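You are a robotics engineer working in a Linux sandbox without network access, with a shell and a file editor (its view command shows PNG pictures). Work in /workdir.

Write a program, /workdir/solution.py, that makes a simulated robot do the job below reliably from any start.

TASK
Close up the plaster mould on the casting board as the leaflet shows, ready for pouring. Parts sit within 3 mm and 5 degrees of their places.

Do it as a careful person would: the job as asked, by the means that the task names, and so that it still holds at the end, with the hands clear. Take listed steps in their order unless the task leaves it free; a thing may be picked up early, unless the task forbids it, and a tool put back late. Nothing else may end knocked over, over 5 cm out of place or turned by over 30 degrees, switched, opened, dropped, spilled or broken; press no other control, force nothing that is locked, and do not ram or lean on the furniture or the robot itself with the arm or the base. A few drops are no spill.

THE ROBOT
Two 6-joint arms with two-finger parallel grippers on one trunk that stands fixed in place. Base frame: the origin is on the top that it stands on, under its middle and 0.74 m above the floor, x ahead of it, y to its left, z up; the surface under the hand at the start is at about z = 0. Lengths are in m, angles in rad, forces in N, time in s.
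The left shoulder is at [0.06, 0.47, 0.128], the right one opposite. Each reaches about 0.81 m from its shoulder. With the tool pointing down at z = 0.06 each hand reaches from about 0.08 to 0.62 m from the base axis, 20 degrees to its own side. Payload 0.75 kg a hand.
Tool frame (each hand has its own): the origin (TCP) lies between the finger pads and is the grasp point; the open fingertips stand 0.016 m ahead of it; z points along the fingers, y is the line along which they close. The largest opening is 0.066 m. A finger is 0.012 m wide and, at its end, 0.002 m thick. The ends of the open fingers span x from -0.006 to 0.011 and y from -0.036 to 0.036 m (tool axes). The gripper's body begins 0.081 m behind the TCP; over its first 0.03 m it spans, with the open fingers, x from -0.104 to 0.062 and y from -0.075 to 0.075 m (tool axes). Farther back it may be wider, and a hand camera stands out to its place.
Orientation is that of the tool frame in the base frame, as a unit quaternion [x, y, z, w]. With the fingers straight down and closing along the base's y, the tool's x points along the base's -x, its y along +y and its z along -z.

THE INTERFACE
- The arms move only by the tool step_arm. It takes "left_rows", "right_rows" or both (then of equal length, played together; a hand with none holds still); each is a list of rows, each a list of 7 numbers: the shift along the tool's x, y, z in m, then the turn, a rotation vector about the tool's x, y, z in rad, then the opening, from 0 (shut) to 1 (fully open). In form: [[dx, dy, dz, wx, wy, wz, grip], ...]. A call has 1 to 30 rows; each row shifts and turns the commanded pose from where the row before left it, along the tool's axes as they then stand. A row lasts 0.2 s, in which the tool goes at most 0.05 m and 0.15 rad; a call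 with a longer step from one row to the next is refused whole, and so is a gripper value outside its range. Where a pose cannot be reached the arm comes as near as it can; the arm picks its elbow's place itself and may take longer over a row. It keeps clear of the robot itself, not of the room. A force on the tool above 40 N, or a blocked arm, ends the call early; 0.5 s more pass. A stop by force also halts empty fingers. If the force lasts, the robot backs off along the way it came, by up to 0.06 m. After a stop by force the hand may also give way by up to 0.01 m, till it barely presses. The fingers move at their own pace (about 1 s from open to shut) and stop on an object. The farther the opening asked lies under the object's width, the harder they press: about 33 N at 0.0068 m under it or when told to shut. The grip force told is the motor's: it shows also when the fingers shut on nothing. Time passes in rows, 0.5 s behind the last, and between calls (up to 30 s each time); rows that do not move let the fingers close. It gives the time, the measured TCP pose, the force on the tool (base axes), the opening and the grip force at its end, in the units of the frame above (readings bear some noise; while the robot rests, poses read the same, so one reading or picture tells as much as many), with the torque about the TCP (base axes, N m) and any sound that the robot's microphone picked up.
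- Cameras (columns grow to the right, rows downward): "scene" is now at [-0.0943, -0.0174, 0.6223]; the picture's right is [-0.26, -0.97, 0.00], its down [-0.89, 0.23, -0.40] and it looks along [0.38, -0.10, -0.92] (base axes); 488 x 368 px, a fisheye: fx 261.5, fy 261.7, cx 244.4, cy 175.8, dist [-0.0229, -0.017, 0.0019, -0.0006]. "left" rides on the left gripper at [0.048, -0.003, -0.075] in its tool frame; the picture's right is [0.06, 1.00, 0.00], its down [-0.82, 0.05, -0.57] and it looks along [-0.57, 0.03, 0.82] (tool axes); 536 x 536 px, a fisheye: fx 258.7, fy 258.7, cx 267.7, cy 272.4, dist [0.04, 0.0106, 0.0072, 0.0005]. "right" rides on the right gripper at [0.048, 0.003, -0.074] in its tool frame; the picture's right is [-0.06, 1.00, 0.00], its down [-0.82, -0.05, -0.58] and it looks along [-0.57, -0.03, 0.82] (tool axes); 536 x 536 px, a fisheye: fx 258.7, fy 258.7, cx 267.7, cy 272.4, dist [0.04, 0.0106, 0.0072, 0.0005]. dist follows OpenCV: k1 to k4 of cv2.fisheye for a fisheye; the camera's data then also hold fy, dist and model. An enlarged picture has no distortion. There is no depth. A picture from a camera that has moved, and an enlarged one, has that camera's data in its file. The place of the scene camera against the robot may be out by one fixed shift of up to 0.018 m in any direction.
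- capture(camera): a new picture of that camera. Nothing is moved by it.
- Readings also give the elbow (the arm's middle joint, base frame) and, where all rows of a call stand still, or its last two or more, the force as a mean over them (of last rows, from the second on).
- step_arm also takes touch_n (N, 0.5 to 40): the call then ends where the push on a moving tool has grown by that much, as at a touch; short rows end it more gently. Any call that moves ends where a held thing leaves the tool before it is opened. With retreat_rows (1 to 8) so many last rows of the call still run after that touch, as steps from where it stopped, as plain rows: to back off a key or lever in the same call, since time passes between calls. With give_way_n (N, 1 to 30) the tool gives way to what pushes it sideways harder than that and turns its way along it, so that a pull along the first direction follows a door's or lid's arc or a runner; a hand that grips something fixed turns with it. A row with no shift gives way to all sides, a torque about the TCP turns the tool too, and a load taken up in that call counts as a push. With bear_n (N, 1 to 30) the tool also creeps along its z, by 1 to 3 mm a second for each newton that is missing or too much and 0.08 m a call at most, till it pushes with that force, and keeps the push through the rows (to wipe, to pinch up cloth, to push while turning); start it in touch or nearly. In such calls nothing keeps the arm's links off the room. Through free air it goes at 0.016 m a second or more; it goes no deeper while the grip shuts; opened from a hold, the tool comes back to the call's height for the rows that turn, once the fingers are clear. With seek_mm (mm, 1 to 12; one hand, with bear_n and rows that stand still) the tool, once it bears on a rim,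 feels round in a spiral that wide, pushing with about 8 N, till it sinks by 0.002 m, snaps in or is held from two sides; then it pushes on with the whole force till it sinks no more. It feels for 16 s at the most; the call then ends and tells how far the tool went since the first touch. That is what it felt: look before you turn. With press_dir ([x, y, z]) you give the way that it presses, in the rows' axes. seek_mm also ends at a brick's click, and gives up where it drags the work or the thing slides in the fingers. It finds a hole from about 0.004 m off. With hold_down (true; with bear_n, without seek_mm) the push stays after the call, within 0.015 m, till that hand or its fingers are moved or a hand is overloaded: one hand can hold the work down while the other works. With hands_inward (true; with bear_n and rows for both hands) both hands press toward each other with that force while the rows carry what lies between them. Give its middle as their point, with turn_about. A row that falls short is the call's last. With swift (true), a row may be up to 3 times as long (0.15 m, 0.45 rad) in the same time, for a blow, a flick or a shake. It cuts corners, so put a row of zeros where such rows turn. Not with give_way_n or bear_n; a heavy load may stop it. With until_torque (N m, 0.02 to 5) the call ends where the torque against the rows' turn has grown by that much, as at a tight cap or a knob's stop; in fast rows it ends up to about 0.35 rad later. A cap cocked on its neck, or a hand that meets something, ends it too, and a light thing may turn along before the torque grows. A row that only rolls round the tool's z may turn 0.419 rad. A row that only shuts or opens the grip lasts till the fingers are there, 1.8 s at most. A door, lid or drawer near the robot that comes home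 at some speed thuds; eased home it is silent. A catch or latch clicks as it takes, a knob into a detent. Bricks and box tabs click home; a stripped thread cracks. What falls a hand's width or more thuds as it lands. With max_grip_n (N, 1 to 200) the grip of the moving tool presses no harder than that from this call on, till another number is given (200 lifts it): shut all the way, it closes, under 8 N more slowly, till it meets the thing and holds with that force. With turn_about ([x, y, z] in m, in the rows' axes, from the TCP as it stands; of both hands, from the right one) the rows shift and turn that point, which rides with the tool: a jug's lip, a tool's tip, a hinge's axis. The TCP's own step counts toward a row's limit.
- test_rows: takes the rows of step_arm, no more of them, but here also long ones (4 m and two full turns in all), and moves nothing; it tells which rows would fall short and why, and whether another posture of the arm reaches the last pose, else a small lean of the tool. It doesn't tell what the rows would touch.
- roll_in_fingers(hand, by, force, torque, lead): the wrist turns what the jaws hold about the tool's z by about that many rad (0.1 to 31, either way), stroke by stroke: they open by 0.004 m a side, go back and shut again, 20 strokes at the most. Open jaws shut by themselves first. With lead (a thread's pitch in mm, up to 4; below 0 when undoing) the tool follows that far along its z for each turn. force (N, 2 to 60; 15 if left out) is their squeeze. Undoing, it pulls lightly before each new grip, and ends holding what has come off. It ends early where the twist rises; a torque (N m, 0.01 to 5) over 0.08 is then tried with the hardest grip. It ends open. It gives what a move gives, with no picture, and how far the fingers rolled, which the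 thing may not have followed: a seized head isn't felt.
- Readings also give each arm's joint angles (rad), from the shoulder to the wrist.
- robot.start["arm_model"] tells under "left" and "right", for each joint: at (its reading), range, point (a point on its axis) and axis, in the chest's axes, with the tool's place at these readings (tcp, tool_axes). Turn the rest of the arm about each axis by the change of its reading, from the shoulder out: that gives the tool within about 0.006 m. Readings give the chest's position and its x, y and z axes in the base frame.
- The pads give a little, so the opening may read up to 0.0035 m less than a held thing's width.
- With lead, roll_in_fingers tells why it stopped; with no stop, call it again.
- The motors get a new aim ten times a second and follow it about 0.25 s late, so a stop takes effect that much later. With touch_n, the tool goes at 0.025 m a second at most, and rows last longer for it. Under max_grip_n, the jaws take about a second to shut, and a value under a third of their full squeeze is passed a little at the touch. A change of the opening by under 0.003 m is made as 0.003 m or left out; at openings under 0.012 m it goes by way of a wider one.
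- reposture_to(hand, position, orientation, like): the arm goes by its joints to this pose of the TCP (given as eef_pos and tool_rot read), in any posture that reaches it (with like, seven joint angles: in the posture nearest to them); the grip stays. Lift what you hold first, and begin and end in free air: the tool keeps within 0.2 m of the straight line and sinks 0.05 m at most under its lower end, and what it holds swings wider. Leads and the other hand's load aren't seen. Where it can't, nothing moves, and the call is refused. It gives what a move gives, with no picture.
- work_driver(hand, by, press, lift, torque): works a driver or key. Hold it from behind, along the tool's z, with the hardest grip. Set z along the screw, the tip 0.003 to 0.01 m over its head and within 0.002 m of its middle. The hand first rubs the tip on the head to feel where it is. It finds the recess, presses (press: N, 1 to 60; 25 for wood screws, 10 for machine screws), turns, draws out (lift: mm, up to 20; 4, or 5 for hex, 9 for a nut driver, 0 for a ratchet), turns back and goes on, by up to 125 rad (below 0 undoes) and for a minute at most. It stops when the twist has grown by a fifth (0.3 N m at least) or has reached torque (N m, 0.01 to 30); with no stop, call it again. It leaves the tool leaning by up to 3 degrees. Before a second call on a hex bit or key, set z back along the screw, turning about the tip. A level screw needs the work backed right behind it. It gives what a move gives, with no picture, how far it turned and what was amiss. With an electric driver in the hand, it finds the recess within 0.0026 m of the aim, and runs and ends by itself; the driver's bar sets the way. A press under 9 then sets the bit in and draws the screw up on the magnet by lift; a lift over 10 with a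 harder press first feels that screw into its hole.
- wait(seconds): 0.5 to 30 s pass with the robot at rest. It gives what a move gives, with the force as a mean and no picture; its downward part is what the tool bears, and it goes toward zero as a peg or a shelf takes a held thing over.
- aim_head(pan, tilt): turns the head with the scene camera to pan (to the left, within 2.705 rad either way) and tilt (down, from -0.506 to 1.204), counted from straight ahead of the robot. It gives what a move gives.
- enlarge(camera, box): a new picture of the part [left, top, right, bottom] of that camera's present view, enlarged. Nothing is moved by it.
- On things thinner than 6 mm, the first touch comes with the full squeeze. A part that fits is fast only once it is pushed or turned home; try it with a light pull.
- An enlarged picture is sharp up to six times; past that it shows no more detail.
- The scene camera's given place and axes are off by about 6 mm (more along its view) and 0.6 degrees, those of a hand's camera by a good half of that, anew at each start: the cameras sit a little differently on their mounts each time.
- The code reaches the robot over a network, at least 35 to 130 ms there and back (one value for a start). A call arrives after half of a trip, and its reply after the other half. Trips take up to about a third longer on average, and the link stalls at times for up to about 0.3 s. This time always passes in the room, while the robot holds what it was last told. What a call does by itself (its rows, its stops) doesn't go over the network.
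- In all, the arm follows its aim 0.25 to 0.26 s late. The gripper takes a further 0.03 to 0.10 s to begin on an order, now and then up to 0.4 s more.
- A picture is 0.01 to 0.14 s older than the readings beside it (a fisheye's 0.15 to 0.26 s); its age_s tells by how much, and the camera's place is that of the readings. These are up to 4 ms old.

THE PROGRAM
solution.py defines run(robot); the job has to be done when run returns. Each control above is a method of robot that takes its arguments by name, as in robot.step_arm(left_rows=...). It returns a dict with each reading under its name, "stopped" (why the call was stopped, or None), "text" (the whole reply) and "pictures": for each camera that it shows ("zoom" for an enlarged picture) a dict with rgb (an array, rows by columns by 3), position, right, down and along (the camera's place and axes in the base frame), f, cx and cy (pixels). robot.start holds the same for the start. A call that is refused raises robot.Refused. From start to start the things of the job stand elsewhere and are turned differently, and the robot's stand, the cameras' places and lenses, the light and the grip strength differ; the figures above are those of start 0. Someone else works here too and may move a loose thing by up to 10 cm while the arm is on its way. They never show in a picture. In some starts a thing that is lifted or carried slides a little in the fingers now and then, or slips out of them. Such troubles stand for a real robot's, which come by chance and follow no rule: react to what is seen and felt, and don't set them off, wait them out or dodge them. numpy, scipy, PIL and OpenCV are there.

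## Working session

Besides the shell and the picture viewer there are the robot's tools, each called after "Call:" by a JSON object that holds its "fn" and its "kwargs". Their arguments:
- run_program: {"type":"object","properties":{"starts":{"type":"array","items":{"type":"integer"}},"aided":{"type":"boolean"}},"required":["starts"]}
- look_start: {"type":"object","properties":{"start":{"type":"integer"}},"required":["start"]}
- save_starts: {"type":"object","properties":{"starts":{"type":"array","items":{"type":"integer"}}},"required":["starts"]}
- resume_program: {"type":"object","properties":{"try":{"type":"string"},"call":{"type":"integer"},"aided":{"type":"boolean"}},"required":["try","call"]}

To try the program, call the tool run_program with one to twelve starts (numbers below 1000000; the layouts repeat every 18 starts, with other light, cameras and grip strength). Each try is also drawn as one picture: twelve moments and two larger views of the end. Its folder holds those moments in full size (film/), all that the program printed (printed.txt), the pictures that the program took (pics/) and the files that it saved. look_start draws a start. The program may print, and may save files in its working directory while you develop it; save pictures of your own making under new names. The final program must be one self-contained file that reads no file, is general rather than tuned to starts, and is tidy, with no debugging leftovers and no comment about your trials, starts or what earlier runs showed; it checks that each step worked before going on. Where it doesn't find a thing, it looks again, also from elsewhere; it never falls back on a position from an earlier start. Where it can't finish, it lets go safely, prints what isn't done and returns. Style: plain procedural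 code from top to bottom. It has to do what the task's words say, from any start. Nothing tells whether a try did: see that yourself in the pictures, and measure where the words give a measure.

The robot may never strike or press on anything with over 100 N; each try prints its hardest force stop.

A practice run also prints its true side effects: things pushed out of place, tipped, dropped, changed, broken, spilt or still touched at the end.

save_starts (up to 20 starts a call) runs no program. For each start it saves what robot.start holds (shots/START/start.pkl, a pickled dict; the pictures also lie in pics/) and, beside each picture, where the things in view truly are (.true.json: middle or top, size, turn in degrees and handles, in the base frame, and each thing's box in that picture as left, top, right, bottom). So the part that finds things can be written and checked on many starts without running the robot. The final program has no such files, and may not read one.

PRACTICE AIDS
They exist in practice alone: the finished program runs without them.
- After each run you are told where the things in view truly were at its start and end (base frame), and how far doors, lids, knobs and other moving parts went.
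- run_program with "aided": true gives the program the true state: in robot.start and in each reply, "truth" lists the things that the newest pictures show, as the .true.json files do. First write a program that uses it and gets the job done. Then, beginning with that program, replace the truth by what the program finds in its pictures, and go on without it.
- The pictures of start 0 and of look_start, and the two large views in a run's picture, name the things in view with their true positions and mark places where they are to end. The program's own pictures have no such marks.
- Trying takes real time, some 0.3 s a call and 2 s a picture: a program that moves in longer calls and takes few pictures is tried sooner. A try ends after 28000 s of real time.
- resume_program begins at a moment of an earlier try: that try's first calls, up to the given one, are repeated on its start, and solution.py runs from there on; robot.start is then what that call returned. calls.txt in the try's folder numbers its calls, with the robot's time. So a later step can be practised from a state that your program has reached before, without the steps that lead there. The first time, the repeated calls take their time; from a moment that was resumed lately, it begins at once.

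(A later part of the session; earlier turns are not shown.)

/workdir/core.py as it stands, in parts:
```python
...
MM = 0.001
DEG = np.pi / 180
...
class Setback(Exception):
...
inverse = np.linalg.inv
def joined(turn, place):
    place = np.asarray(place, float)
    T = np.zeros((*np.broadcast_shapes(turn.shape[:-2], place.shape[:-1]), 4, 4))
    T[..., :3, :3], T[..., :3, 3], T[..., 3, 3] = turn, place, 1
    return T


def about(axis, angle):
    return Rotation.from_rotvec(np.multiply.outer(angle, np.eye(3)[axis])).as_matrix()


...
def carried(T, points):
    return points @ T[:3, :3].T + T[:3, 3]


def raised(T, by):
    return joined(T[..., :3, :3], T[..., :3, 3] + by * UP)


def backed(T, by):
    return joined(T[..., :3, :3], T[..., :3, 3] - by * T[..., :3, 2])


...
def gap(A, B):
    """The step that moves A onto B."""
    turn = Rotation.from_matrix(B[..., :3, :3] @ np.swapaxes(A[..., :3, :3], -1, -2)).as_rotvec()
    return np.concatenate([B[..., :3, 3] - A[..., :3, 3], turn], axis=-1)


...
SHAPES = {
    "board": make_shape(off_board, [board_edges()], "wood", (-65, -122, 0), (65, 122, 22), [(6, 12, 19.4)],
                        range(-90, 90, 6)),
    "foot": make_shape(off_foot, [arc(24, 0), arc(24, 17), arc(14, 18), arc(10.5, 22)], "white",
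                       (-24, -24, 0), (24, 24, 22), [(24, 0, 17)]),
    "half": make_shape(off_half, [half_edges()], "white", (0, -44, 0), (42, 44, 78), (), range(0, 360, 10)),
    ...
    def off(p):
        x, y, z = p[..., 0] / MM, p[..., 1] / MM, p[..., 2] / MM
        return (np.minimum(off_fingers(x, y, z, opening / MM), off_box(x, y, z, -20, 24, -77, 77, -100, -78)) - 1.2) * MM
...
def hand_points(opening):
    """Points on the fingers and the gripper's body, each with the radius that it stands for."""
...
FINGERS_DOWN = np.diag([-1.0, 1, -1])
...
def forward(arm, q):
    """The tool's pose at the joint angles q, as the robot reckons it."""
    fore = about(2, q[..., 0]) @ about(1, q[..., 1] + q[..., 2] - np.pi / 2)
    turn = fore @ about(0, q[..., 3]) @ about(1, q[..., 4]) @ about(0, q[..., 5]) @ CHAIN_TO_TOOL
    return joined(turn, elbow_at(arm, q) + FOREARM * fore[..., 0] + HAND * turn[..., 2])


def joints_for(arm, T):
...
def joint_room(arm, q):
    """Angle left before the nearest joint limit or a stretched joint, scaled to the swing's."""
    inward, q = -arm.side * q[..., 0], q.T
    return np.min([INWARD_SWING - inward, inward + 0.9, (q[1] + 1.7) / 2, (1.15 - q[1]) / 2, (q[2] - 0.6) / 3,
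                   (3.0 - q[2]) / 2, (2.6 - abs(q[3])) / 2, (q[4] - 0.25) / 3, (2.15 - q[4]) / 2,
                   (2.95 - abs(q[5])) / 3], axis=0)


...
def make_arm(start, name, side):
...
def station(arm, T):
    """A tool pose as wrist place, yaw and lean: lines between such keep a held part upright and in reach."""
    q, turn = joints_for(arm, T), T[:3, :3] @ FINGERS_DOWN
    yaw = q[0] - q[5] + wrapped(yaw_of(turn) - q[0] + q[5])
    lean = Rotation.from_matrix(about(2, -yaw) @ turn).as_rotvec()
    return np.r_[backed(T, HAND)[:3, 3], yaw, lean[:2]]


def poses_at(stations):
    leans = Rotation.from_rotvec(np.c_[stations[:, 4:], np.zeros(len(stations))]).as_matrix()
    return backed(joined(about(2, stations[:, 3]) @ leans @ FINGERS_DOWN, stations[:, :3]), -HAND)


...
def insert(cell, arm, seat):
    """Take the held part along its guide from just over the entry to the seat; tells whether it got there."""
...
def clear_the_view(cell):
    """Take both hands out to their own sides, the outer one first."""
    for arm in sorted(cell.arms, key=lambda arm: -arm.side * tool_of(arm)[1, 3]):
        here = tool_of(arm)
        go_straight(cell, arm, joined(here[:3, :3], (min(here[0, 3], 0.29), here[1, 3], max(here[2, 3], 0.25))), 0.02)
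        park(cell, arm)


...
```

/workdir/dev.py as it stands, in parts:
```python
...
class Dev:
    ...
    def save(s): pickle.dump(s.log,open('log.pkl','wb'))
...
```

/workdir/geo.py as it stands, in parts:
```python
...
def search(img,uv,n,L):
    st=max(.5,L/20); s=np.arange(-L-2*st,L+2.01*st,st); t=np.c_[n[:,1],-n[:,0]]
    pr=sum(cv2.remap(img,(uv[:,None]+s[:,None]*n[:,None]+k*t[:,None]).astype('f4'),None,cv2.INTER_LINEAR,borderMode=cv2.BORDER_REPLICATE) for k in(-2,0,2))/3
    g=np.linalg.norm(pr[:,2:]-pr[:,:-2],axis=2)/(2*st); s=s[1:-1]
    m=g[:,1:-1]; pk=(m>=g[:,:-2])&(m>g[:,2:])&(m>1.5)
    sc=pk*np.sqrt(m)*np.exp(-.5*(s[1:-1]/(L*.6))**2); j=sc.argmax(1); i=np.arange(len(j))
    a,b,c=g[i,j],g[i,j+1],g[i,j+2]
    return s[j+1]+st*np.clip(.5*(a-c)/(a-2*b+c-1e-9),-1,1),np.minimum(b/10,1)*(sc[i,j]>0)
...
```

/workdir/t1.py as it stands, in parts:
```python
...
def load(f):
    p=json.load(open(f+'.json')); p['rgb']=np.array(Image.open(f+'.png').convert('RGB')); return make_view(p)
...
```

```bash
cd /workdir; cat > lay.py <<'E'
import json,glob
for s in range(18):
    t=json.load(open(glob.glob(f'shots/{s}/pics/*scene*.true.json')[0]))['things']
    print(s,' | '.join(f"{x['name'].split()[-1] if 'foot' not in x['name'] else 'foot'} {x['centre'][0]:.3f},{x['centre'][1]:.3f}"+(f",{x['yaw']:.0f}" if x['name'].split()[-1] in('half','frame','leaflet') else '') for x in t if 'beaker' not in x['name']))
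E
python3 lay.py; sed -n 585,593p runs/019_start3/calls.txt | cut -c1-400; grep -n "\[5[789][0-9] " runs/019_start3/log.txt | cut -c1-200; tail -3 runs/019_start3/trace.txt; python3 - <<'E'
import pickle
s=pickle.load(open('/workdir/shots/3/start.pkl','rb'))
print(s['arm_model']['left']); print(s['text'][:3000])
E
```

```text
0 foot 0.154,0.163 | half 0.184,-0.339,102 | half 0.110,0.252,-103 | frame 0.078,-0.211,10 | collar 0.013,0.167 | sieve 0.219,0.402 | leaflet 0.423,0.098,-87
1 foot 0.050,0.153 | half 0.231,-0.241,61 | half 0.180,0.331,32 | frame 0.045,-0.306,170 | collar 0.055,0.339 | sieve 0.162,0.162 | leaflet 0.382,0.079,-89
2 foot 0.248,-0.128 | half 0.296,-0.292,110 | half 0.248,0.037,12 | frame 0.114,-0.268,49 | collar 0.143,0.208 | sieve 0.247,0.193 | leaflet 0.417,0.115,-95
3 foot 0.317,0.235 | half 0.153,-0.340,151 | half 0.247,0.032,-1 | frame 0.043,-0.212,-169 | collar 0.129,0.317 | sieve 0.013,0.264
4 foot 0.282,0.087 | half 0.249,-0.194,7 | half 0.240,0.248,104 | frame 0.068,-0.295,146 | collar 0.105,0.230 | sieve 0.256,0.004 | leaflet 0.445,-0.021,-97
5 foot 0.033,0.190 | half 0.216,-0.142,-64 | half 0.278,0.366,64 | frame 0.058,-0.264,110 | collar 0.071,0.307 | sieve 0.181,0.318
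6 foot 0.261,0.097 | half 0.266,-0.166,-6 | half 0.114,0.278,-10 | frame 0.130,-0.293,-28 | collar 0.080,0.175 | sieve 0.366,0.311 | leaflet 0.429,-0.058,-85
7 foot 0.067,0.189 | half 0.230,-0.157,13 | half 0.244,0.141,-155 | frame 0.062,-0.256,159 | collar 0.047,0.293 | sieve 0.212,0.305 | leaflet 0.404,-0.115,-89
8 foot 0.004,0.121 | half 0.171,-0.186,125 | half 0.312,0.409,-7 | frame 0.000,-0.136,90 | collar 0.099,0.318 | sieve 0.121,0.196 | leaflet 0.385,0.088,-85
9 foot 0.026,0.107 | half 0.221,-0.331,-173 | half 0.240,0.137,-142 | frame 0.038,-0.300,-159 | collar 0.197,0.265 | sieve 0.080,0.293
10 foot 0.274,0.454 | half 0.209,-0.274,-131 | half 0.113,0.207,-117 | frame 0.041,-0.247,-109 | collar 0.269,0.328 | sieve 0.178,0.299 | leaflet 0.419,-0.044,-87
11 foot 0.149,0.245 | half 0.228,-0.234,-107 | half 0.306,0.285,73 | frame 0.034,-0.228,-126 | collar 0.057,0.182 | sieve 0.087,0.338 | leaflet 0.415,-0.077,-90
12 foot 0.126,0.163 | half 0.163,-0.313,18 | half 0.003,0.121,138 | frame 0.022,-0.269,-49 | collar 0.060,0.276 | sieve 0.147,0.327 | leaflet 0.414,-0.159,-96
13 foot 0.247,0.051 | half 0.243,-0.158,32 | half 0.248,0.229,151 | frame 0.070,-0.251,82 | collar 0.018,0.151 | sieve 0.314,0.382
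14 foot 0.086,0.169 | half 0.213,-0.264,-11 | half 0.189,0.172,-110 | frame 0.073,-0.237,73 | collar 0.197,0.440 | sieve 0.127,0.290 | leaflet 0.432,0.080,-104
15 foot 0.099,0.335 | half 0.211,-0.187,-28 | half 0.234,0.142,-126 | frame 0.064,-0.229,83 | collar 0.040,0.135 | sieve 0.321,0.339 | leaflet 0.420,-0.060,-90
16 foot 0.005,0.136 | half 0.156,-0.289,-83 | half 0.155,0.240,22 | frame 0.015,-0.193,99 | collar 0.064,0.254 | sieve 0.312,0.334 | leaflet 0.435,0.020,-102
17 foot 0.004,0.128 | half 0.275,-0.266,122 | half 0.128,0.179,-84 | frame 0.049,-0.205,161 | collar 0.238,0.158 | sieve 0.100,0.312 | leaflet 0.401,0.065,-90
585 655.6 s capture
586 656.6 s step_arm
587 657.3 s step_arm
588 658.1 s step_arm
589 658.9 s step_arm
590 659.6 s step_arm
591 660.4 s step_arm
592 661.9 s wait
593 664.5 s step_arm
562:[570 638s 272] travel right 2 -12.6 [ 39.9 100. ]
563:[572 642s 273] still collar 0.81 259 0.91 [ 1.1  1.1 -0.2 -0.2  0.1 -0. ]
564:[572 642s 273] still sieve 0.62 162 0.76 [ 0.4  0.3 -0.8  0.1  0.   0. ]
565:[572 642s 273] still beaker 0.83 194 0.75 [ 1.4  0.4  1.7 -0.1  0.3 -0. ]
566:[572 642s 273] PLAN collar True left 3.64 [   5.2    0.    26.1  -28.2   -0.  -177.8] [ 0.1326 -0.0102]
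567:[573 644s 273] travel left 2 -20.7 [100.   36.7]
568:[576 648s 275] sight 94 ['collar'] 0.86 248 [ 1.1  0.5  1.5 -0.1  0.1  0. ] col 0.84
569:[576 648s 275] truth collar [0.129 0.317 0.   ] 58 tilt 0 err [ -2.5 -10.    1.5  -0.1   0.  -58. ]
570:[578 651s 275] ease 1 [ 5.9  0.  19.7  0.2  0.2  0.3] -1.9 [0.4, -0.6, 1.8]
571:[579 651s 276] ease 1 [ 6.  -0.5 16.3 -0.   0.2 -0.3] -0.1 [0.7, 0.7, 1.9]
572:[580 652s 276] ease 1 [ 4.5 -0.  11.2  0.2  0.3  0. ] -0.4 [1.7, 0.3, 2.4]
573:[581 653s 276] ease 1 [ 1.9  0.2  7.   0.1  0.3 -0. ] -0.2 [0.1, 0.4, 3.1]
574:[582 654s 276] ease 1 [ 1.2  0.2  2.6 -0.2 -0.3  0. ] 0.4 [1.0, 0.5, 2.7]
575:[583 654s 276] ease 1 [ 0.2 -0.6 -0.2 -0.1 -0.3 -0.1] 0.2 [1.1, -0.3, 2.7]
576:[585 656s 277] sight 95 ['collar'] 0.88 254 [-0.2  0.1  0.2 -0.1 -0.   0. ] col 0.84
577:[585 656s 277] truth collar [0.129 0.317 0.   ] 58 tilt 0 err [ -2.6  -9.9   1.7  -0.2  -0.  -58. ]
578:[587 657s 277] ease 1 [ 7.1 -0.1 22.1 -0.1  0.3  0.2] 0.7 [1.2, -0.2, 2.2]
579:[588 658s 278] ease 1 [ 4.5 -0.3 17.6  0.1  0.3 -0.4] 0.6 [0.9, -0.9, 2.6]
580:[589 659s 278] ease 1 [ 3.4 -0.6 12.6  0.2  0.2 -0.3] 0.6 [0.7, -0.2, 3.4]
581:[590 660s 278] ease 1 [ 1.9 -0.4  7.7 -0.1 -0.3 -0.4] 0.5 [0.9, 0.4, 2.1]
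582:[591 660s 278] HALT None ["left hand out of reach, approached as far as the arm can: row 1 (row 1: the arm would meet the robot's body; short by 0.005 m and 0.017 rad)"]
583:[591 660s 278] SETBACK the left arm was stopped: out of reach
584:[593 664s 279] travel left 2 -15.7 [ 40.6 100. ]
585:[595 668s 280] still collar 0.82 263 0.94 [ 0.   0.3 -1.1 -0.2  0.1 -0. ]
586:[595 668s 280] still sieve 0.62 162 0.77 [ 0.4  0.4 -0.8  0.2 -0.   0. ]
587:[595 668s 280] still beaker 0.83 194 0.75 [ 1.4  0.4  1.6 -0.2  0.3 -0. ]
588:[595 668s 280] PLAN collar True left 3.64 [   5.2    0.    26.1  -28.2   -0.  -177.8] [ 0.1326 -0.0102]
589:[595 668s 280] travel left 2 -20.7 [100.   36.7]
590:[598 673s 282] sight 96 ['collar'] 0.9 260 [ 0.2 -0.3  0.1  0.   0.1 -0. ] col 0.77
591:[598 673s 282] truth collar [0.129 0.317 0.   ] 58 tilt 0 err [ -2.5 -10.2   1.8  -0.2   0.  -58. ]
722 1 0 -0.794 -0.216 2.546 -0.255 1.094 -0.663 -0.79803 -0.20459 2.5529 -0.25921 1.07636 -0.66393 -0.796 -0.2032 2.55145 -0.25636 1.07395 -0.66289 -0.794 -0.204 2.552 -0.257 1.079 -0.658 -0.0055 0.012 0.003 -0.004 -0.0 0.006
725 1 0 -0.799 -0.201 2.559 -0.26 1.07 -0.656 -0.74367 -0.30063 2.42909 -0.21936 1.30318 -0.67076 -0.73817 -0.31263 2.42609 -0.21536 1.30318 -0.67676 -0.749 -0.295 2.44 -0.218 1.295 -0.674 0.0055 -0.012 -0.003 0.004 0.0 -0.006
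726 1 0 -0.749 -0.295 2.44 -0.218 1.295 -0.674 0.04884 -0.39088 1.895 0.00544 1.68409 0.0194 0.05967 -0.3845 1.88109 0.00808 1.69227 0.02864 0.047 -0.38 1.901 0.009 1.693 0.014 0.0055 0.012 -0.003 0.004 0.0 0.006
{'at': [0.33318, -0.31713, 0.0, 1.6832, -0.00192, 1.79315, 0.33074], 'range': [[-3.05433, 3.05433], [-1.81514, 1.22173], [0.0, 0.0], [0.03491, 3.10669], [-3.05433, 3.05433], [-1.8326, 2.19911], [-3.05433, 3.05433]], 'point': [[0.06, 0.47, -0.048], [0.06, 0.47, 0.0], [0.06, 0.47, 0.0], [0.0251, 0.4821, 0.3036], [0.2101, 0.4181, 0.3443], [0.3026, 0.386, 0.3647], [0.301, 0.3868, 0.2599]], 'axis': [[0.0, 0.0, -1.0], [0.327, 0.945, 0.0], [0.0, 0.0, 0.0], [0.327, 0.945, 0.0], [-0.9253, 0.3202, -0.2034], [0.3266, 0.9451, 0.0019], [0.0161, -0.0075, 0.9998]], 'slides': [False, False, False, False, False, False, False], 'tcp': [0.2995, 0.3875, 0.1649], 'tool_axes': [[-0.9999, 0.0011, 0.0153], [0.0012, 1.0, 0.0075], [-0.0153, 0.0075, -0.9999]]}
time_s: 0.0
left_eef_pos: [0.2995, 0.3876, 0.2928]
left_tool_rot: [0.001, 1.0, 0.004, -0.008]
left_ft_force: [-0.1, -0.1, -0.9]
left_moment: [0.0, -0.02, 0.01]
left_width: 0.0659
left_gripper_force: 0.2
left_joint angles: [0.333, -0.318, 0.0, 1.682, -0.002, 1.792, 0.332]
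left_elbow: [0.0249, 0.482, 0.432]
right_eef_pos: [0.3963, -0.4691, 0.2858]
right_tool_rot: [0.0, 1.0, -0.001, -0.01]
right_ft_force: [0.1, -0.4, -0.7]
right_moment: [-0.01, -0.03, 0.02]
right_width: 0.0659
right_gripper_force: 0.2
right_joint angles: [0.003, -0.045, 0.0, 1.433, -0.002, 1.777, 0.003]
right_elbow: [0.1059, -0.4699, 0.4301]
chest position: [-0.0001, -0.0001, 0.1278]
chest axes: [[1.0, 0.0, 0.0], [0.0, 1.0, 0.0], [0.0, 0.0, 1.0]]
head pan, tilt: [0.351, 1.183]
```

```bash
cd /workdir; ls runs/019_start1/pics | head -30; ls runs/019_start1/film; cat mont.py; cat m6.py | head -60
```

```text
000_left.json
000_left.png
000_right.json
000_right.png
000_scene.json
000_scene.png
008_scene.json
008_scene.png
009_zoom.json
009_zoom.png
010_scene.json
010_scene.png
011_scene.json
011_scene.png
012_zoom.json
012_zoom.png
013_zoom.json
013_zoom.png
014_zoom.json
014_zoom.png
015_zoom.json
015_zoom.png
016_zoom.json
016_zoom.png
017_zoom.json
017_zoom.png
018_zoom.json
018_zoom.png
019_zoom.json
019_zoom.png
00_0s.png
01_86s.png
02_222s.png
03_474s.png
04_669s.png
05_881s.png
06_1192s.png
07_1394s.png
08_1597s.png
09_1799s.png
10_2002s.png
11_2198s.png
import sys
from PIL import Image
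# usage: mont.py out cols scale files...
out,cols,sc=sys.argv[1],int(sys.argv[2]),float(sys.argv[3])
ims=[Image.open(f).convert('RGB') for f in sys.argv[4:]]
ims=[i.resize((int(i.width*sc),int(i.height*sc)),Image.LANCZOS) for i in ims]
w=max(i.width for i in ims);h=max(i.height for i in ims)
rows=(len(ims)+cols-1)//cols
M=Image.new('RGB',(w*cols,h*rows))
for k,i in enumerate(ims): M.paste(i,((k%cols)*w,(k//cols)*h))
M.save(out)
from geo import *
import json
gb=dict(L=100.,W=65.,H=12.,rh=9.4,ri=45.,ro=55.3,cv=4.,ch=3.,rl=75.2,tz=4.,tl=122.,tw=11.6,pr=6.,ph=9.4,pc=2.,pt=4.)
gf=dict(a=46.6,b=54.6,ia=36.6,ib=44.6,c=2.5,cv=2.5,cb=2.5,hw=10.6,h0=0.,h1=14.); gs=dict(ri=24.,zs=8.,rm=18.,zm=10.)
def hit(p,uv,z):
    T=cam_T(p); K=np.array([[p['f'],0,p['cx']],[0,p['fy'],p['cy']],[0,0,1]])
    n=cv2.fisheye.undistortPoints(np.array(uv,float).reshape(-1,1,2),K,np.array(p['dist'])).reshape(-1,2)
    d=np.c_[n,np.ones(len(n))]@T[:3,:3].T; return T[:3,3]+d*((z-T[2,3])/d[:,2])[:,None]
for s in range(18):
    d=pickle.load(open(f'shots/{s}/start.pkl','rb')); p=d['pictures']['scene']; t=json.load(open(f'shots/{s}/pics/000_scene.true.json'))['things']
    g=np.stack(np.meshgrid(np.arange(-.1,.3,.001),np.arange(-.45,.5,.001),indexing='ij'),-1)
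    def top(z): return cv2.remap(p['rgb'],proj(p,np.c_[g.reshape(-1,2),np.full(g.size//2,z)]).astype('f4').reshape(g.shape),None,1).astype(float)+1
    def blob(m):
        n,l,st,_=cv2.connectedComponentsWithStats(m.astype('u1')); return g[l==1+st[1:,4].argmax()]
    im=top(.012); r,gg,b=np.moveaxis(im,2,0)
    m=(r>1.25*b)&(gg>.55*r)&(gg<.9*r)&(g[...,0]>.03)&(g[...,0]<.24)&(np.abs(g[...,1])<.17)&(b<.7*r)
    m=cv2.morphologyEx(m.astype('u1'),cv2.MORPH_OPEN,np.ones((5,5)))
    (cx,cy),(w,h),a=cv2.minAreaRect((blob(m)*1000).astype('f4'))
    fr=[x for x in t if 'frame' in x['name']][0]['centre']; sv=[x for x in t if 'sieve' in x['name']][0]['centre']
    im=top(.007); r,gg,b=np.moveaxis(im,2,0); f=blob((r>1.7*gg)&(np.linalg.norm(g-fr[:2],axis=2)<.095)).mean(0)-fr[:2]
    im=top(.02); r,gg,b=np.moveaxis(im,2,0); q=blob(cv2.morphologyEx(((gg>1.1*r)&(gg>1.1*b)&(np.linalg.norm(g-sv[:2],axis=2)<.06)).astype('u1'),cv2.MORPH_CLOSE,np.ones((31,31)))).mean(0)-sv[:2]
    print(s,'board',(np.array([cx,cy])-(f+q)*500).round(0),round((a+45)%90-45,1),round(w),round(h),'camshift',(f*1000).round(),(q*1000).round())
```

```bash
cd /workdir; python3 - <<'E'
from PIL import Image
import glob
ims=[Image.open(f).convert('RGB') for f in [sorted(glob.glob('runs/019_start1/pics/*scene.png'))[3], glob.glob('shots/1/pics/*scene.png')[0]]]
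W=Image.new('RGB',(976,736*2//1))
for i,im in enumerate(ims): W.paste(im.resize((976,736),Image.LANCZOS),(0,736*i))
W.save('tmp/a.png')
E
```

```text
(no output)
```

View /workdir/tmp/a.png

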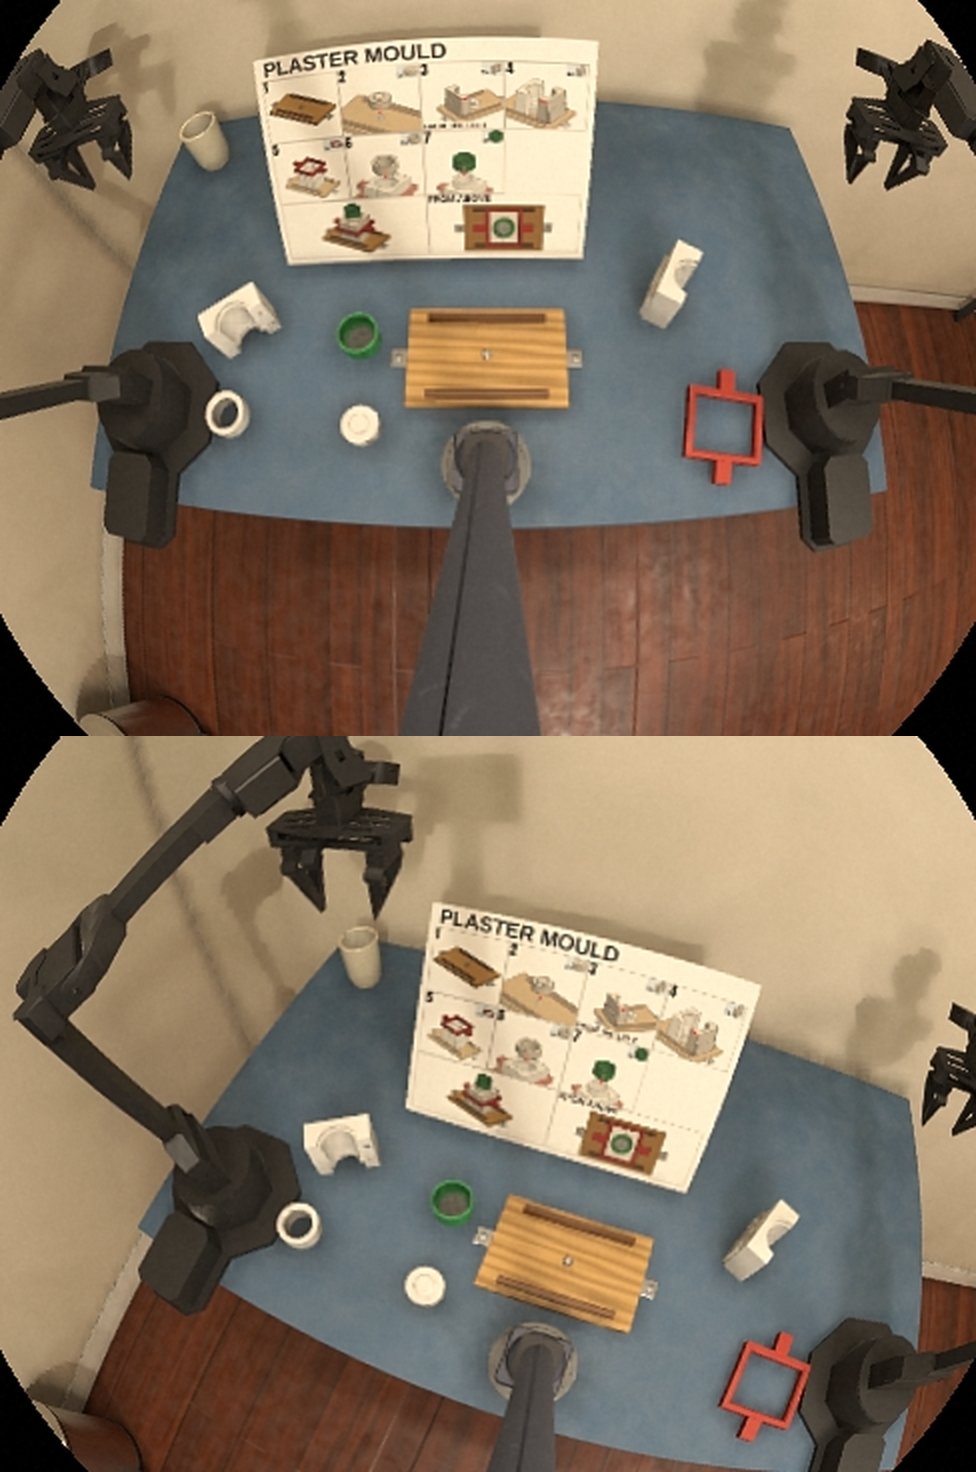

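```bash
cd /workdir; cat > exp_rows.py <<'E'
import sys; sys.path.insert(0,'/workdir')
from hooks import *
import time
def run(robot):
    cell = SimpleNamespace(robot=robot, things={"stand": np.eye(4)}, seated=[], head_error=np.eye(4),
                           arms=[make_arm(robot.start, "left", 1), make_arm(robot.start, "right", -1)])
    clear_the_view(cell)
    arm=cell.arms[0]
    here=forward(arm,arm.aim)
    def rows(Ts):
        Ts=np.array([here,*Ts]); return [[*map(float,r),1.0] for r in gap(np.eye(4),inverse(Ts[:-1])@Ts[1:])]
    T=forward(arm,np.array([-0.794,-0.204,2.552,-0.257,1.079,-0.658]))
    print(T)
    t=time.time()
    r=robot.test_rows(left_rows=rows([backed(T,.06),backed(T,.02),T,backed(T,-.005),backed(T,-.01),backed(T,-.02),backed(T,.02),backed(T,.06)]))
    print(time.time()-t,r)
    T=joined(FINGERS_DOWN,(0.1,0.33,0.02))
    r=robot.test_rows(left_rows=rows([backed(T,.15),backed(T,.1),backed(T,.05),T]))
    print(r)
    T=joined(FINGERS_DOWN,(0.2,0.33,0.02))
    r=robot.test_rows(left_rows=rows([backed(T,.15),backed(T,.1),backed(T,.05),T]))
    print(r)
    print(robot.wait(seconds=.5)['time_s'])
E
cp exp_rows.py solution.py
```

```text
(no output)
```

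Call:
{"fn": "run_program", "kwargs": {"starts": [1], "aided": true}}

```text
start 1: the program ran to its end; ended at 8 s after 8 calls; force stops 0; side effects: none; picture: runs/020_start1/film.png
truly, at the start (base frame, m): plaster foot piece middle [0.05, 0.153, 0.011], turned -12.0 degrees; mould half middle [0.231, -0.241, 0.039], turned 61.0 degrees; mould half middle [0.18, 0.331, 0.039], turned 32.0 degrees; red keeper frame middle [0.045, -0.306, 0.007], turned 170.0 degrees; pouring collar middle [0.055, 0.339, 0.013], turned -64.0 degrees; green cup sieve middle [0.162, 0.162, 0.017], turned 33.0 degrees; plaster mould leaflet middle [0.382, 0.079, 0.133], turned -89.0 degrees; slip-cast beaker middle [0.52, 0.49, 0.048], turned -90.0 degrees
truly, at the end (base frame, m): plaster foot piece middle [0.05, 0.153, 0.011], turned -12.0 degrees; mould half middle [0.231, -0.241, 0.039], turned 61.0 degrees; mould half middle [0.18, 0.331, 0.039], turned 32.0 degrees; red keeper frame middle [0.045, -0.306, 0.007], turned 170.0 degrees; pouring collar middle [0.055, 0.339, 0.013], turned -64.0 degrees; green cup sieve middle [0.162, 0.162, 0.017], turned 33.0 degrees; slip-cast beaker middle [0.52, 0.49, 0.048], turned -90.0 degrees; plaster mould leaflet middle [0.382, 0.079, 0.133], turned -89.0 degrees
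7, 0.367, 0.0] rad about the base axes)", 'truth': [{'name': 'plaster foot piece', 'centre': [0.05, 0.153, 0.011], 'size': [0.048, 0.048, 0.022], 'yaw': -12.0, 'tilt': 0, 'foot_top_z': [0.0, 0.022]}, {'name': 'mould half', 'centre': [0.231, -0.241, 0.039], 'size': [0.042, 0.088, 0.078], 'yaw': 61.0, 'tilt': 0, 'foot_top_z': [0.0, 0.078]}, {'name': 'mould half', 'centre': [0.18, 0.331, 0.039], 'size': [0.042, 0.088, 0.078], 'yaw': 32.0, 'tilt': 0, 'foot_top_z': [0.0, 0.078]}, {'name': 'red keeper frame', 'centre': [0.045, -0.306, 0.007], 'size': [0.152, 0.109, 0.014], 'yaw': 170.0, 'tilt': 0, 'foot_top_z': [0.0, 0.014]}, {'name': 'pouring collar', 'centre': [0.055, 0.339, 0.013], 'size': [0.058, 0.058, 0.026], 'yaw': -64.0, 'tilt': 0, 'foot_top_z': [0.0, 0.026]}, {'name': 'green cup sieve', 'centre': [0.162, 0.162, 0.017], 'size': [0.054, 0.054, 0.034], 'yaw': 33.0, 'tilt': 0, 'foot_top_z': [0.0, 0.034]}, {'name': 'slip-cast beaker', 'centre': [0.52, 0.49, 0.048], 'size': [0.07, 0.07, 0.095], 'yaw': -90.0, 'tilt': 0, 'foot_top_z': [0.0, 0.095]}, {'name': 'plaster mould leaflet', 'centre': [0.382, 0.079, 0.133], 'size': [0.42, 0.193, 0.265], 'yaw': -89.0, 'tilt': 0, 'foot_top_z': [0.0, 0.265]}], 'pictures': {}}
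{'stopped': None, 'text': 'every row is in reach', 'every row is in reach': '', 'truth': [{'name': 'plaster foot piece', 'centre': [0.05, 0.153, 0.011], 'size': [0.048, 0.048, 0.022], 'yaw': -12.0, 'tilt': 0, 'foot_top_z': [0.0, 0.022]}, {'name': 'mould half', 'centre': [0.231, -0.241, 0.039], 'size': [0.042, 0.088, 0.078], 'yaw': 61.0, 'tilt': 0, 'foot_top_z': [0.0, 0.078]}, {'name': 'mould half', 'centre': [0.18, 0.331, 0.039], 'size': [0.042, 0.088, 0.078], 'yaw': 32.0, 'tilt': 0, 'foot_top_z': [0.0, 0.078]}, {'name': 'red keeper frame', 'centre': [0.045, -0.306, 0.007], 'size': [0.152, 0.109, 0.014], 'yaw': 170.0, 'tilt': 0, 'foot_top_z': [0.0, 0.014]}, {'name': 'pouring collar', 'centre': [0.055, 0.339, 0.013], 'size': [0.058, 0.058, 0.026], 'yaw': -64.0, 'tilt': 0, 'foot_top_z': [0.0, 0.026]}, {'name': 'green cup sieve', 'centre': [0.162, 0.162, 0.017], 'size': [0.054, 0.054, 0.034], 'yaw': 33.0, 'tilt': 0, 'foot_top_z': [0.0, 0.034]}, {'name': 'slip-cast beaker', 'centre': [0.52, 0.49, 0.048], 'size': [0.07, 0.07, 0.095], 'yaw': -90.0, 'tilt': 0, 'foot_top_z': [0.0, 0.095]}, {'name': 'plaster mould leaflet', 'centre': [0.382, 0.079, 0.133], 'size': [0.42, 0.193, 0.265], 'yaw': -89.0, 'tilt': 0, 'foot_top_z': [0.0, 0.265]}], 'pictures': {}}
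7.7
```

```bash
cd /workdir; sed -E "s/'truth': .*//" runs/020_start1/printed.txt; cat runs/020_start1/calls.txt
```

```text
[[-0.9393 -0.0122 -0.3429  0.14  ]
 [-0.0236  0.9993  0.0292  0.3247]
 [ 0.3423  0.0356 -0.9389  0.036 ]
 [ 0.      0.      0.      1.    ]]
0.2810361385345459 {'stopped': None, 'text': "left hand would fall short: row 6 (row 6: the arm would meet the robot's body; short by 0.01 m and 0.0 rad; another posture of the arm reaches the last pose)", 'left hand would fall short': "row 6 (row 6: the arm would meet the robot's body; short by 0.01 m and 0.0 rad; another posture of the arm reaches the last pose)", 
{'stopped': None, 'text': "left hand would fall short: row 3, 4 (row 3: the arm would meet the robot's body; short by 0.004 m and 0.0 rad; no clear posture reaches the last pose from here; it does with the tool turned by [0.367, 0.367, 0.0] rad about the base axes)", 'left hand would fall short': "row 3, 4 (row 3: the arm would meet the robot's body; short by 0.004 m and 0.0 rad; no clear posture reaches the last pose from here; it does with the tool turned by [0.367, 0.367, 0.0] rad about the base axes)", 
{'stopped': None, 'text': 'every row is in reach', 'every row is in reach': '', 
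7.7
1 1.8 s step_arm
2 2.8 s step_arm
3 3.8 s step_arm
4 6.1 s step_arm
5 6.2 s test_rows
6 6.4 s test_rows
7 6.5 s test_rows
8 7.7 s wait
```

```bash
cd /workdir; cat > exp_rows.py <<'E'
import sys; sys.path.insert(0,'/workdir')
from hooks import *
import time,re,pickle
def run(robot):
    cell = SimpleNamespace(robot=robot, things={"stand": np.eye(4)}, seated=[], head_error=np.eye(4),
                           arms=[make_arm(robot.start, "left", 1), make_arm(robot.start, "right", -1)])
    clear_the_view(cell)
    rng=np.random.default_rng(0); out=[]
    for k in range(1300):
        arm=cell.arms[k%2]; s=arm.side
        here=forward(arm,arm.aim)
        while True:
            if k%10<7:
                a=rng.uniform(-120,10)*DEG; r=rng.uniform(.10,.19); p=np.array([.06+r*np.cos(a),s*(.47+r*np.sin(a)),rng.uniform(.005,.07)])
            else:
                a=rng.uniform(10,110)*DEG; r=rng.uniform(.06,.14); p=np.array([r*np.cos(a),s*r*np.sin(a),rng.uniform(.005,.07)])
            b=rng.uniform(0,2*np.pi); l=rng.uniform(0,55)*DEG
            T=joined(Rotation.from_rotvec(l*np.array([np.cos(b),np.sin(b),0])).as_matrix()@about(2,rng.uniform(-np.pi,np.pi))@FINGERS_DOWN,p)
            Ts=np.array([raised(backed(T,.1),.06),backed(T,.1),T])
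            if joint_room(arm,joints_for(arm,Ts)).min()>0.02: break
        way=poses_at(station(arm,here)+np.outer([.25,.5,.75,1],station(arm,Ts[0])-station(arm,here)))
        Ts=np.array([here,*way,Ts[1],Ts[2]])
        rows=[[*map(float,r),1.0] for r in gap(np.eye(4),inverse(Ts[:-1])@Ts[1:])]
        try: txt=robot.test_rows(**{arm.name+'_rows':rows})['text']
        except robot.Refused as e: txt='REF '+str(e)
        out.append((s,Ts,txt))
    pickle.dump(out,open('/workdir/tmp/rows.pkl','wb'))
E
cp exp_rows.py solution.py
```

```text
(no output)
```

Call:
{"fn": "run_program", "kwargs": {"starts": [1]}}

```text
start 1: the program ran to its end; ended at 192 s after 1304 calls; force stops 0; side effects: none; picture: runs/021_start1/film.png
truly, at the start (base frame, m): plaster foot piece middle [0.05, 0.153, 0.011], turned -12.0 degrees; mould half middle [0.231, -0.241, 0.039], turned 61.0 degrees; mould half middle [0.18, 0.331, 0.039], turned 32.0 degrees; red keeper frame middle [0.045, -0.306, 0.007], turned 170.0 degrees; pouring collar middle [0.055, 0.339, 0.013], turned -64.0 degrees; green cup sieve middle [0.162, 0.162, 0.017], turned 33.0 degrees; plaster mould leaflet middle [0.382, 0.079, 0.133], turned -89.0 degrees; slip-cast beaker middle [0.52, 0.49, 0.048], turned -90.0 degrees
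truly, at the end (base frame, m): plaster foot piece middle [0.05, 0.153, 0.011], turned -12.0 degrees; mould half middle [0.231, -0.241, 0.039], turned 61.0 degrees; mould half middle [0.18, 0.331, 0.039], turned 32.0 degrees; red keeper frame middle [0.045, -0.306, 0.007], turned 170.0 degrees; pouring collar middle [0.055, 0.339, 0.013], turned -64.0 degrees; green cup sieve middle [0.162, 0.162, 0.017], turned 33.0 degrees; slip-cast beaker middle [0.52, 0.49, 0.048], turned -90.0 degrees; plaster mould leaflet middle [0.382, 0.079, 0.133], turned -89.0 degrees
```

```bash
cd /workdir; cat > r1.py <<'E'
from core import *
import pickle,re,collections
np.set_printoptions(precision=3,suppress=True,linewidth=200)
D=pickle.load(open('tmp/rows.pkl','rb'))
C=collections.Counter(); B=[]; OK=[]
for s,Ts,txt in D:
    m=re.search(r'\(row (\d+): ([^;]*); short by ([\d.]+) m and ([\d.]+) rad',txt)
    key=('ok',) if 'every row' in txt else (m.group(1),m.group(2)) if m else (txt[:60],)
    C[key]+=1
    if key==('ok',): OK.append((s,Ts[-1]))
    elif m and m.group(1)=='6': B.append((s,Ts[-1],float(m.group(3)),float(m.group(4)),m.group(2)))
for k,v in C.most_common(): print(v,k)
pickle.dump((B,OK),open('tmp/rows2.pkl','wb'))
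print(np.percentile([b[2] for b in B],[0,5,25,50,75,100]),np.percentile([b[3] for b in B],[0,5,25,50,75,90,100]))
hp=hand_points(.066)
def dist(T):
    p=carried(T,hp[:,:3]); r=np.hypot(p[:,0]-.06,np.abs(p[:,1])-.47)
    d=SHAPES['stand'].off(p)-hp[:,3]; k=d.argmin()
    return d[k],k,p[k],r[k]
for s,T,short,rad,why in B[:70]:
    d,k,p,r=dist(backed(T,short)); print(s,short,rad,round(d*1000),hp[k]*1000,p,round(r,3))
E
python3 r1.py
```

```text
694 ('ok',)
582 ('6', "the arm would meet the robot's body")
22 ('5', "the arm would meet the robot's body")
1 ('4', "the arm would meet the robot's body")
1 ('6', 'joint 6 at its end (1 is at the shoulder)')
[0.004 0.006 0.026 0.05  0.069 0.102] [0. 0. 0. 0. 0. 0. 0.]
-1 0.034 0.0 24 [ -3.185 -34.7    15.5     0.   ] [ 0.179 -0.49   0.046] 0.12
-1 0.051 0.0 -27 [ 52.   0. -80.  14.] [ 0.101 -0.439  0.147] 0.052
1 0.005 0.0 12 [ 16. -66. -88.  13.] [0.068 0.367 0.128] 0.103
-1 0.04 0.0 -17 [ 24.28 -52.1  -28.     0.  ] [ 0.111 -0.437  0.135] 0.061
1 0.012 0.0 8 [  8.185 -33.045  15.5     0.   ] [0.129 0.381 0.03 ] 0.112
1 0.053 0.0 6 [ 16. -66. -88.  13.] [0.119 0.392 0.156] 0.097
-1 0.064 0.0 -8 [-23.72  56.9  -40.     0.  ] [ 0.129 -0.455  0.147] 0.07
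1 0.045 0.0 -2 [ 16. -66. -88.  13.] [0.13  0.416 0.13 ] 0.089
1 0.049 0.0 7 [ -6. -66. -88.  13.] [0.117 0.405 0.18 ] 0.086
-1 0.005 0.0 0 [ -93.   -9. -110.   17.] [ 0.135 -0.412  0.142] 0.095
1 0.015 0.0 38 [  8.185 -34.7    15.5     0.   ] [0.167 0.425 0.074] 0.116
-1 0.038 0.0 30 [ 8.185 34.7   15.5    0.   ] [ 0.154 -0.417  0.089] 0.108
-1 0.044 0.0 -6 [ -93.   -9. -110.   17.] [ 0.12  -0.452  0.171] 0.063
1 0.02 0.0 -9 [ 52.   0. -80.  14.] [0.124 0.417 0.095] 0.083
1 0.076 0.0 10 [ 34.5 -60.  -64.    0. ] [0.136 0.425 0.153] 0.088
-1 0.032 0.0 8 [ -6. -66. -88.  13.] [ 0.133 -0.403  0.172] 0.099
1 0.008 0.0 21 [-27.42  60.   -50.     0.  ] [0.154 0.44  0.124] 0.099
-1 0.062 0.0 -4 [ 16.  66. -88.  13.] [ 0.071 -0.384  0.149] 0.087
1 0.098 0.0 -11 [-27.42 -60.   -50.     0.  ] [0.12  0.501 0.146] 0.067
1 0.086 0.0 -12 [  2.5 -56.9 -40.    0. ] [0.109 0.426 0.143] 0.066
-1 0.025 0.0 24 [ -3.185 -34.7    15.5     0.   ] [ 0.053 -0.368  0.092] 0.102
1 0.098 0.0 13 [ -10.    0. -120.   34.] [0.162 0.398 0.194] 0.125
-1 0.014 0.0 12 [ -6.  66. -88.  13.] [ 0.135 -0.4    0.167] 0.103
1 0.088 0.0 34 [ 8.185 34.7   15.5    0.   ] [0.17  0.495 0.082] 0.112
1 0.063 0.0 -8 [-27.42  60.   -50.     0.  ] [0.12  0.434 0.152] 0.07
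1 0.03 0.0 3 [  8.185 -34.7    15.5     0.   ] [0.037 0.038 0.039] 0.433
-1 0.007 0.0 -9 [  2.5   -33.045  15.5     0.   ] [ 0.027 -0.03   0.051] 0.442
-1 0.065 0.0 -27 [ 24.28  52.1  -28.     0.  ] [ 0.07  -0.42   0.129] 0.051
1 0.054 0.0 -21 [ -93.   -9. -110.   17.] [0.128 0.445 0.156] 0.073
1 0.07 0.0 8 [ 34.5 -60.  -64.    0. ] [0.129 0.417 0.141] 0.086
-1 0.057 0.0 3 [ 32.42  60.   -50.     0.  ] [ 0.139 -0.449  0.156] 0.081
1 0.048 0.0 -20 [-19.28  52.1  -28.     0.  ] [0.07  0.413 0.133] 0.058
-1 0.064 0.0 -17 [ 24.28 -52.1  -28.     0.  ] [ 0.108 -0.507  0.135] 0.061
1 0.096 0.0 -16 [ 28.72 -56.9  -40.     0.  ] [0.061 0.413 0.144] 0.057
-1 0.067 0.0 11 [ 32.42 -60.   -50.     0.  ] [ 0.144 -0.498  0.163] 0.089
1 0.027 0.0 13 [ 8.185 34.7   15.5    0.   ] [0.103 0.361 0.035] 0.117
1 0.098 0.0 -27 [-15.58 -48.1  -18.     0.  ] [0.06  0.419 0.127] 0.051
-1 0.068 0.0 14 [ 32.42  60.   -50.     0.  ] [ 0.146 -0.503  0.14 ] 0.092
1 0.065 0.0 -13 [-23.72  56.9  -40.     0.  ] [0.042 0.408 0.146] 0.065
-1 0.081 0.0 5 [-27.42 -60.   -50.     0.  ] [ 0.141 -0.452  0.158] 0.083
-1 0.026 0.0 3 [ 52.   0. -80.  14.] [ 0.121 -0.396  0.124] 0.095
-1 0.066 0.0 -25 [ 20.58 -48.1  -18.     0.  ] [ 0.089 -0.426  0.132] 0.053
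-1 0.04 0.0 10 [-29.5  37.  -64.    0. ] [ 0.144 -0.445  0.156] 0.088
-1 0.022 0.0 20 [ -3.185 -33.045  15.5     0.   ] [ 0.122 -0.371  0.042] 0.117
1 0.068 0.0 -20 [-19.28 -52.1  -28.     0.  ] [0.073 0.414 0.14 ] 0.058
-1 0.036 0.0 0 [ 8.185 34.7   15.5    0.   ] [ 0.047 -0.017  0.049] 0.453
1 0.08 0.0 3 [ 32.42  37.   -50.     0.  ] [0.1   0.4   0.151] 0.081
-1 0.055 0.0 21 [ 52.   0. -80.  14.] [ 0.169 -0.439  0.088] 0.113
1 0.061 0.0 -7 [ 16. -66. -88.  13.] [0.066 0.386 0.161] 0.084
-1 0.079 0.0 -11 [ -93.    9. -110.   17.] [ 0.092 -0.439  0.166] 0.044
1 0.038 0.0 -19 [-23.72  56.9  -40.     0.  ] [0.083 0.416 0.138] 0.059
-1 0.087 0.0 -12 [ 32.42 -37.   -50.     0.  ] [ 0.119 -0.499  0.145] 0.066
-1 0.068 0.0 0 [  2.5 -60.  -50.    0. ] [ 0.117 -0.417  0.155] 0.078
1 0.081 0.0 -10 [ 32.42 -60.   -50.     0.  ] [0.11  0.424 0.15 ] 0.068
1 0.065 0.0 -13 [-23.72 -56.9  -40.     0.  ] [0.118 0.441 0.141] 0.065
-1 0.039 0.0 -15 [-23.72  56.9  -40.     0.  ] [ 0.122 -0.474  0.144] 0.063
1 0.071 0.0 -25 [ 32.42  60.   -50.     0.  ] [0.106 0.487 0.135] 0.049
1 0.035 0.0 10 [-3.185 34.7   15.5    0.   ] [0.109 0.365 0.032] 0.116
-1 0.096 0.0 -8 [-23.72 -56.9  -40.     0.  ] [ 0.127 -0.449  0.145] 0.07
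1 0.067 0.0 -9 [ 34.5 -60.  -64.    0. ] [0.127 0.452 0.143] 0.069
-1 0.023 0.0 3 [ -3.185 -34.7    15.5     0.   ] [ 0.042 -0.031  0.043] 0.439
-1 0.064 0.0 7 [ 52.   0. -80.  14.] [ 0.101 -0.38   0.167] 0.099
1 0.039 0.0 12 [-5.96 37.7   8.    0.  ] [0.14  0.43  0.089] 0.09
-1 0.034 0.0 -8 [ -6. -66. -88.  13.] [ 0.085 -0.391  0.16 ] 0.083
1 0.017 0.0 18 [  8.185 -33.045  15.5     0.   ] [0.117 0.358 0.029] 0.126
-1 0.059 0.0 -12 [ 32.42 -37.   -50.     0.  ] [ 0.119 -0.501  0.147] 0.066
-1 0.014 0.0 -13 [ -93.    9. -110.   17.] [ 0.11  -0.405  0.108] 0.082
1 0.064 0.0 -32 [-19.28 -52.1  -28.     0.  ] [0.096 0.441 0.128] 0.046
-1 0.097 0.0 -6 [ 28.72  56.9  -40.     0.  ] [ 0.11  -0.417  0.151] 0.072
1 0.019 0.0 18 [ 32.42  60.   -50.     0.  ] [0.15  0.437 0.124] 0.096
```

```bash
cd /workdir; cat > r2.py <<'E'
from core import *
import pickle
np.set_printoptions(precision=1,suppress=True,linewidth=200)
B,OK=pickle.load(open('tmp/rows2.pkl','rb'))
TB=np.array([backed(T,s) for _,T,s,_,_ in B]); TO=np.array([T for _,T in OK])
hp=hand_points(.066)/MM
grp=np.where(hp[:,3]==0,np.where(hp[:,2]>-15,0,1),np.where(hp[:,3]==13,2,np.where((hp[:,3]==14)|(hp[:,3]==8),3,np.where(hp[:,3]==17,4,5))))
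def pts(T): return hp[:,:3]@T[:,:3,:3].transpose(0,2,1)+T[:,None,:3,3]/MM
def seg(r,z,prof):
    d=np.full(r.shape,1e9); 
    for (r0,z0),(r1,z1) in zip(prof,prof[1:]):
        t=np.clip(((r-r0)*(r1-r0)+(z-z0)*(z1-z0))/((r1-r0)**2+(z1-z0)**2),0,1)
        d=np.minimum(d,np.hypot(r-r0-t*(r1-r0),z-z0-t*(z1-z0)))
    prof=np.array(prof); inside=r<np.interp(z,prof[:,1],prof[:,0])
    return np.where(inside,-d,d)
ZS=[-30,15,45,75,105,135,165,195,260]
for which in('arm','pole'):
    sel=lambda T:(np.hypot(T[:,0,3],T[:,1,3])>.2)==(which=='arm')
    PB,PO=pts(TB[sel(TB)]),pts(TO[sel(TO)])
    def dist(P,x,full=False):
        r=np.hypot(P[...,0]-60,np.abs(P[...,1])-470) if which=='arm' else np.hypot(P[...,0]+x[15]*np.maximum(P[...,2]-60,0),P[...,1])
        d=seg(r,P[...,2],list(zip(x[:9],ZS)))-hp[:,3]-x[9:15][grp]
        return d if full else d.min(axis=1)
    x0=np.r_[[120,120,110,100,80,70,60,40,30] if which=='arm' else [50,50,50,35,35,35,35,35,35],np.zeros(6),.3]
    f=lambda x:np.r_[dist(PB,x),np.minimum(dist(PO,x)+3,0),(x-x0)*np.r_[[.05]*9,1,[.2]*5,1]]
    x=least_squares(f,x0,loss='soft_l1',f_scale=2).x
    d=dist(PB,x); print(which,len(PB),len(PO),x,np.percentile(d,[0,2,10,25,50,75,90,98,100]),np.percentile(dist(PO,x),[0,1,3,10]))
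    D=dist(PB,x,True); k=D.argmin(axis=1)
    for g in range(6): 
        m=grp[k]==g
        if m.any(): print(g,m.sum(),np.percentile(d[m],[0,10,50,90,100]))
    for i in np.argsort(-d)[:10]: print(round(d[i]),hp[k[i]],PB[i,k[i]])
E
python3 r2.py
```

```text
arm 549 338 [ 107.9  115.6 -632.2  492.9   76.4   69.8   18.6   41.   -32.9  -18.   -17.4  -28.8  -28.6  -29.9  -44.2    0.3] [-6.1 -2.  -1.2 -0.7 -0.2  0.7  1.7  4.   8.7] [-3.  -1.7 -1.2 -0.4]
0 382 [-6.1 -1.2 -0.2  1.7  8.7]
1 147 [-4.4 -1.2 -0.2  1.5  5.9]
2 8 [-1.2 -1.1  0.   1.1  1.5]
3 3 [-0.7 -0.6 -0.1  0.3  0.4]
4 8 [-4.4 -3.4 -0.4  4.6  6.3]
5 1 [-0.4 -0.4 -0.4 -0.4 -0.4]
9 [-12.6  44.9 -10.    0. ] [ 115.6 -442.4  127.1]
6 [ 8.2 34.7 15.5  0. ] [  66.7 -379.1   92.2]
6 [ -93.   -9. -110.   17.] [ 40.9 466.1 205.1]
6 [ -3.2 -34.7  15.5   0. ] [  63.7 -372.1   91.5]
6 [ 34.5  37.  -64.    0. ] [ 165.1 -342.8   77.8]
5 [ 8.2 34.7 15.5  0. ] [  84.7 -379.2   90.8]
5 [  8.2 -34.7  15.5   0. ] [ 74.  390.3  91.4]
5 [ 8.2 34.7 15.5  0. ] [  72.6 -385.    90.9]
4 [  8.2 -34.7  15.5   0. ] [ 43.5 362.5  89. ]
4 [-3.2 34.7 15.5  0. ] [  92.1 -390.9   90.6]
pole 34 356 [45.6 52.3 57.3 -7.  35.  35.  34.1 34.2 35.  -1.7 -3.8  0.  -0.  -0.4  0.  -0. ] [-2.7 -2.6 -2.3 -1.4 -0.1  1.5  3.2 34.4 91.7] [-5.6 -1.8  0.9  6.2]
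0 34 [-2.7 -2.3 -0.1  3.2 91.7]
92 [-3.2 34.7 15.5  0. ] [115.4 -89.   61.3]
5 [ 8.2 33.  15.5  0. ] [ 27.1 -22.1  58.9]
5 [  8.2 -34.7  15.5   0. ] [ 21.7 -44.3  51.7]
3 [  2.5 -34.7  15.5   0. ] [ 34.6 -42.3  47.9]
3 [  8.2 -33.   15.5   0. ] [ 19.5 -53.3  35.3]
2 [-3.2 34.7 15.5  0. ] [ 27.6 -48.3  32.7]
2 [-3.2 33.  15.5  0. ] [48.6 -0.2 49.3]
2 [ 8.2 33.  15.5  0. ] [ 47.8 -17.5  48.1]
2 [ 8.2 33.  15.5  0. ] [ 46.1 -11.8  49.3]
1 [ 8.2 34.7 15.5  0. ] [ 45.1 -30.7  31.5]
```

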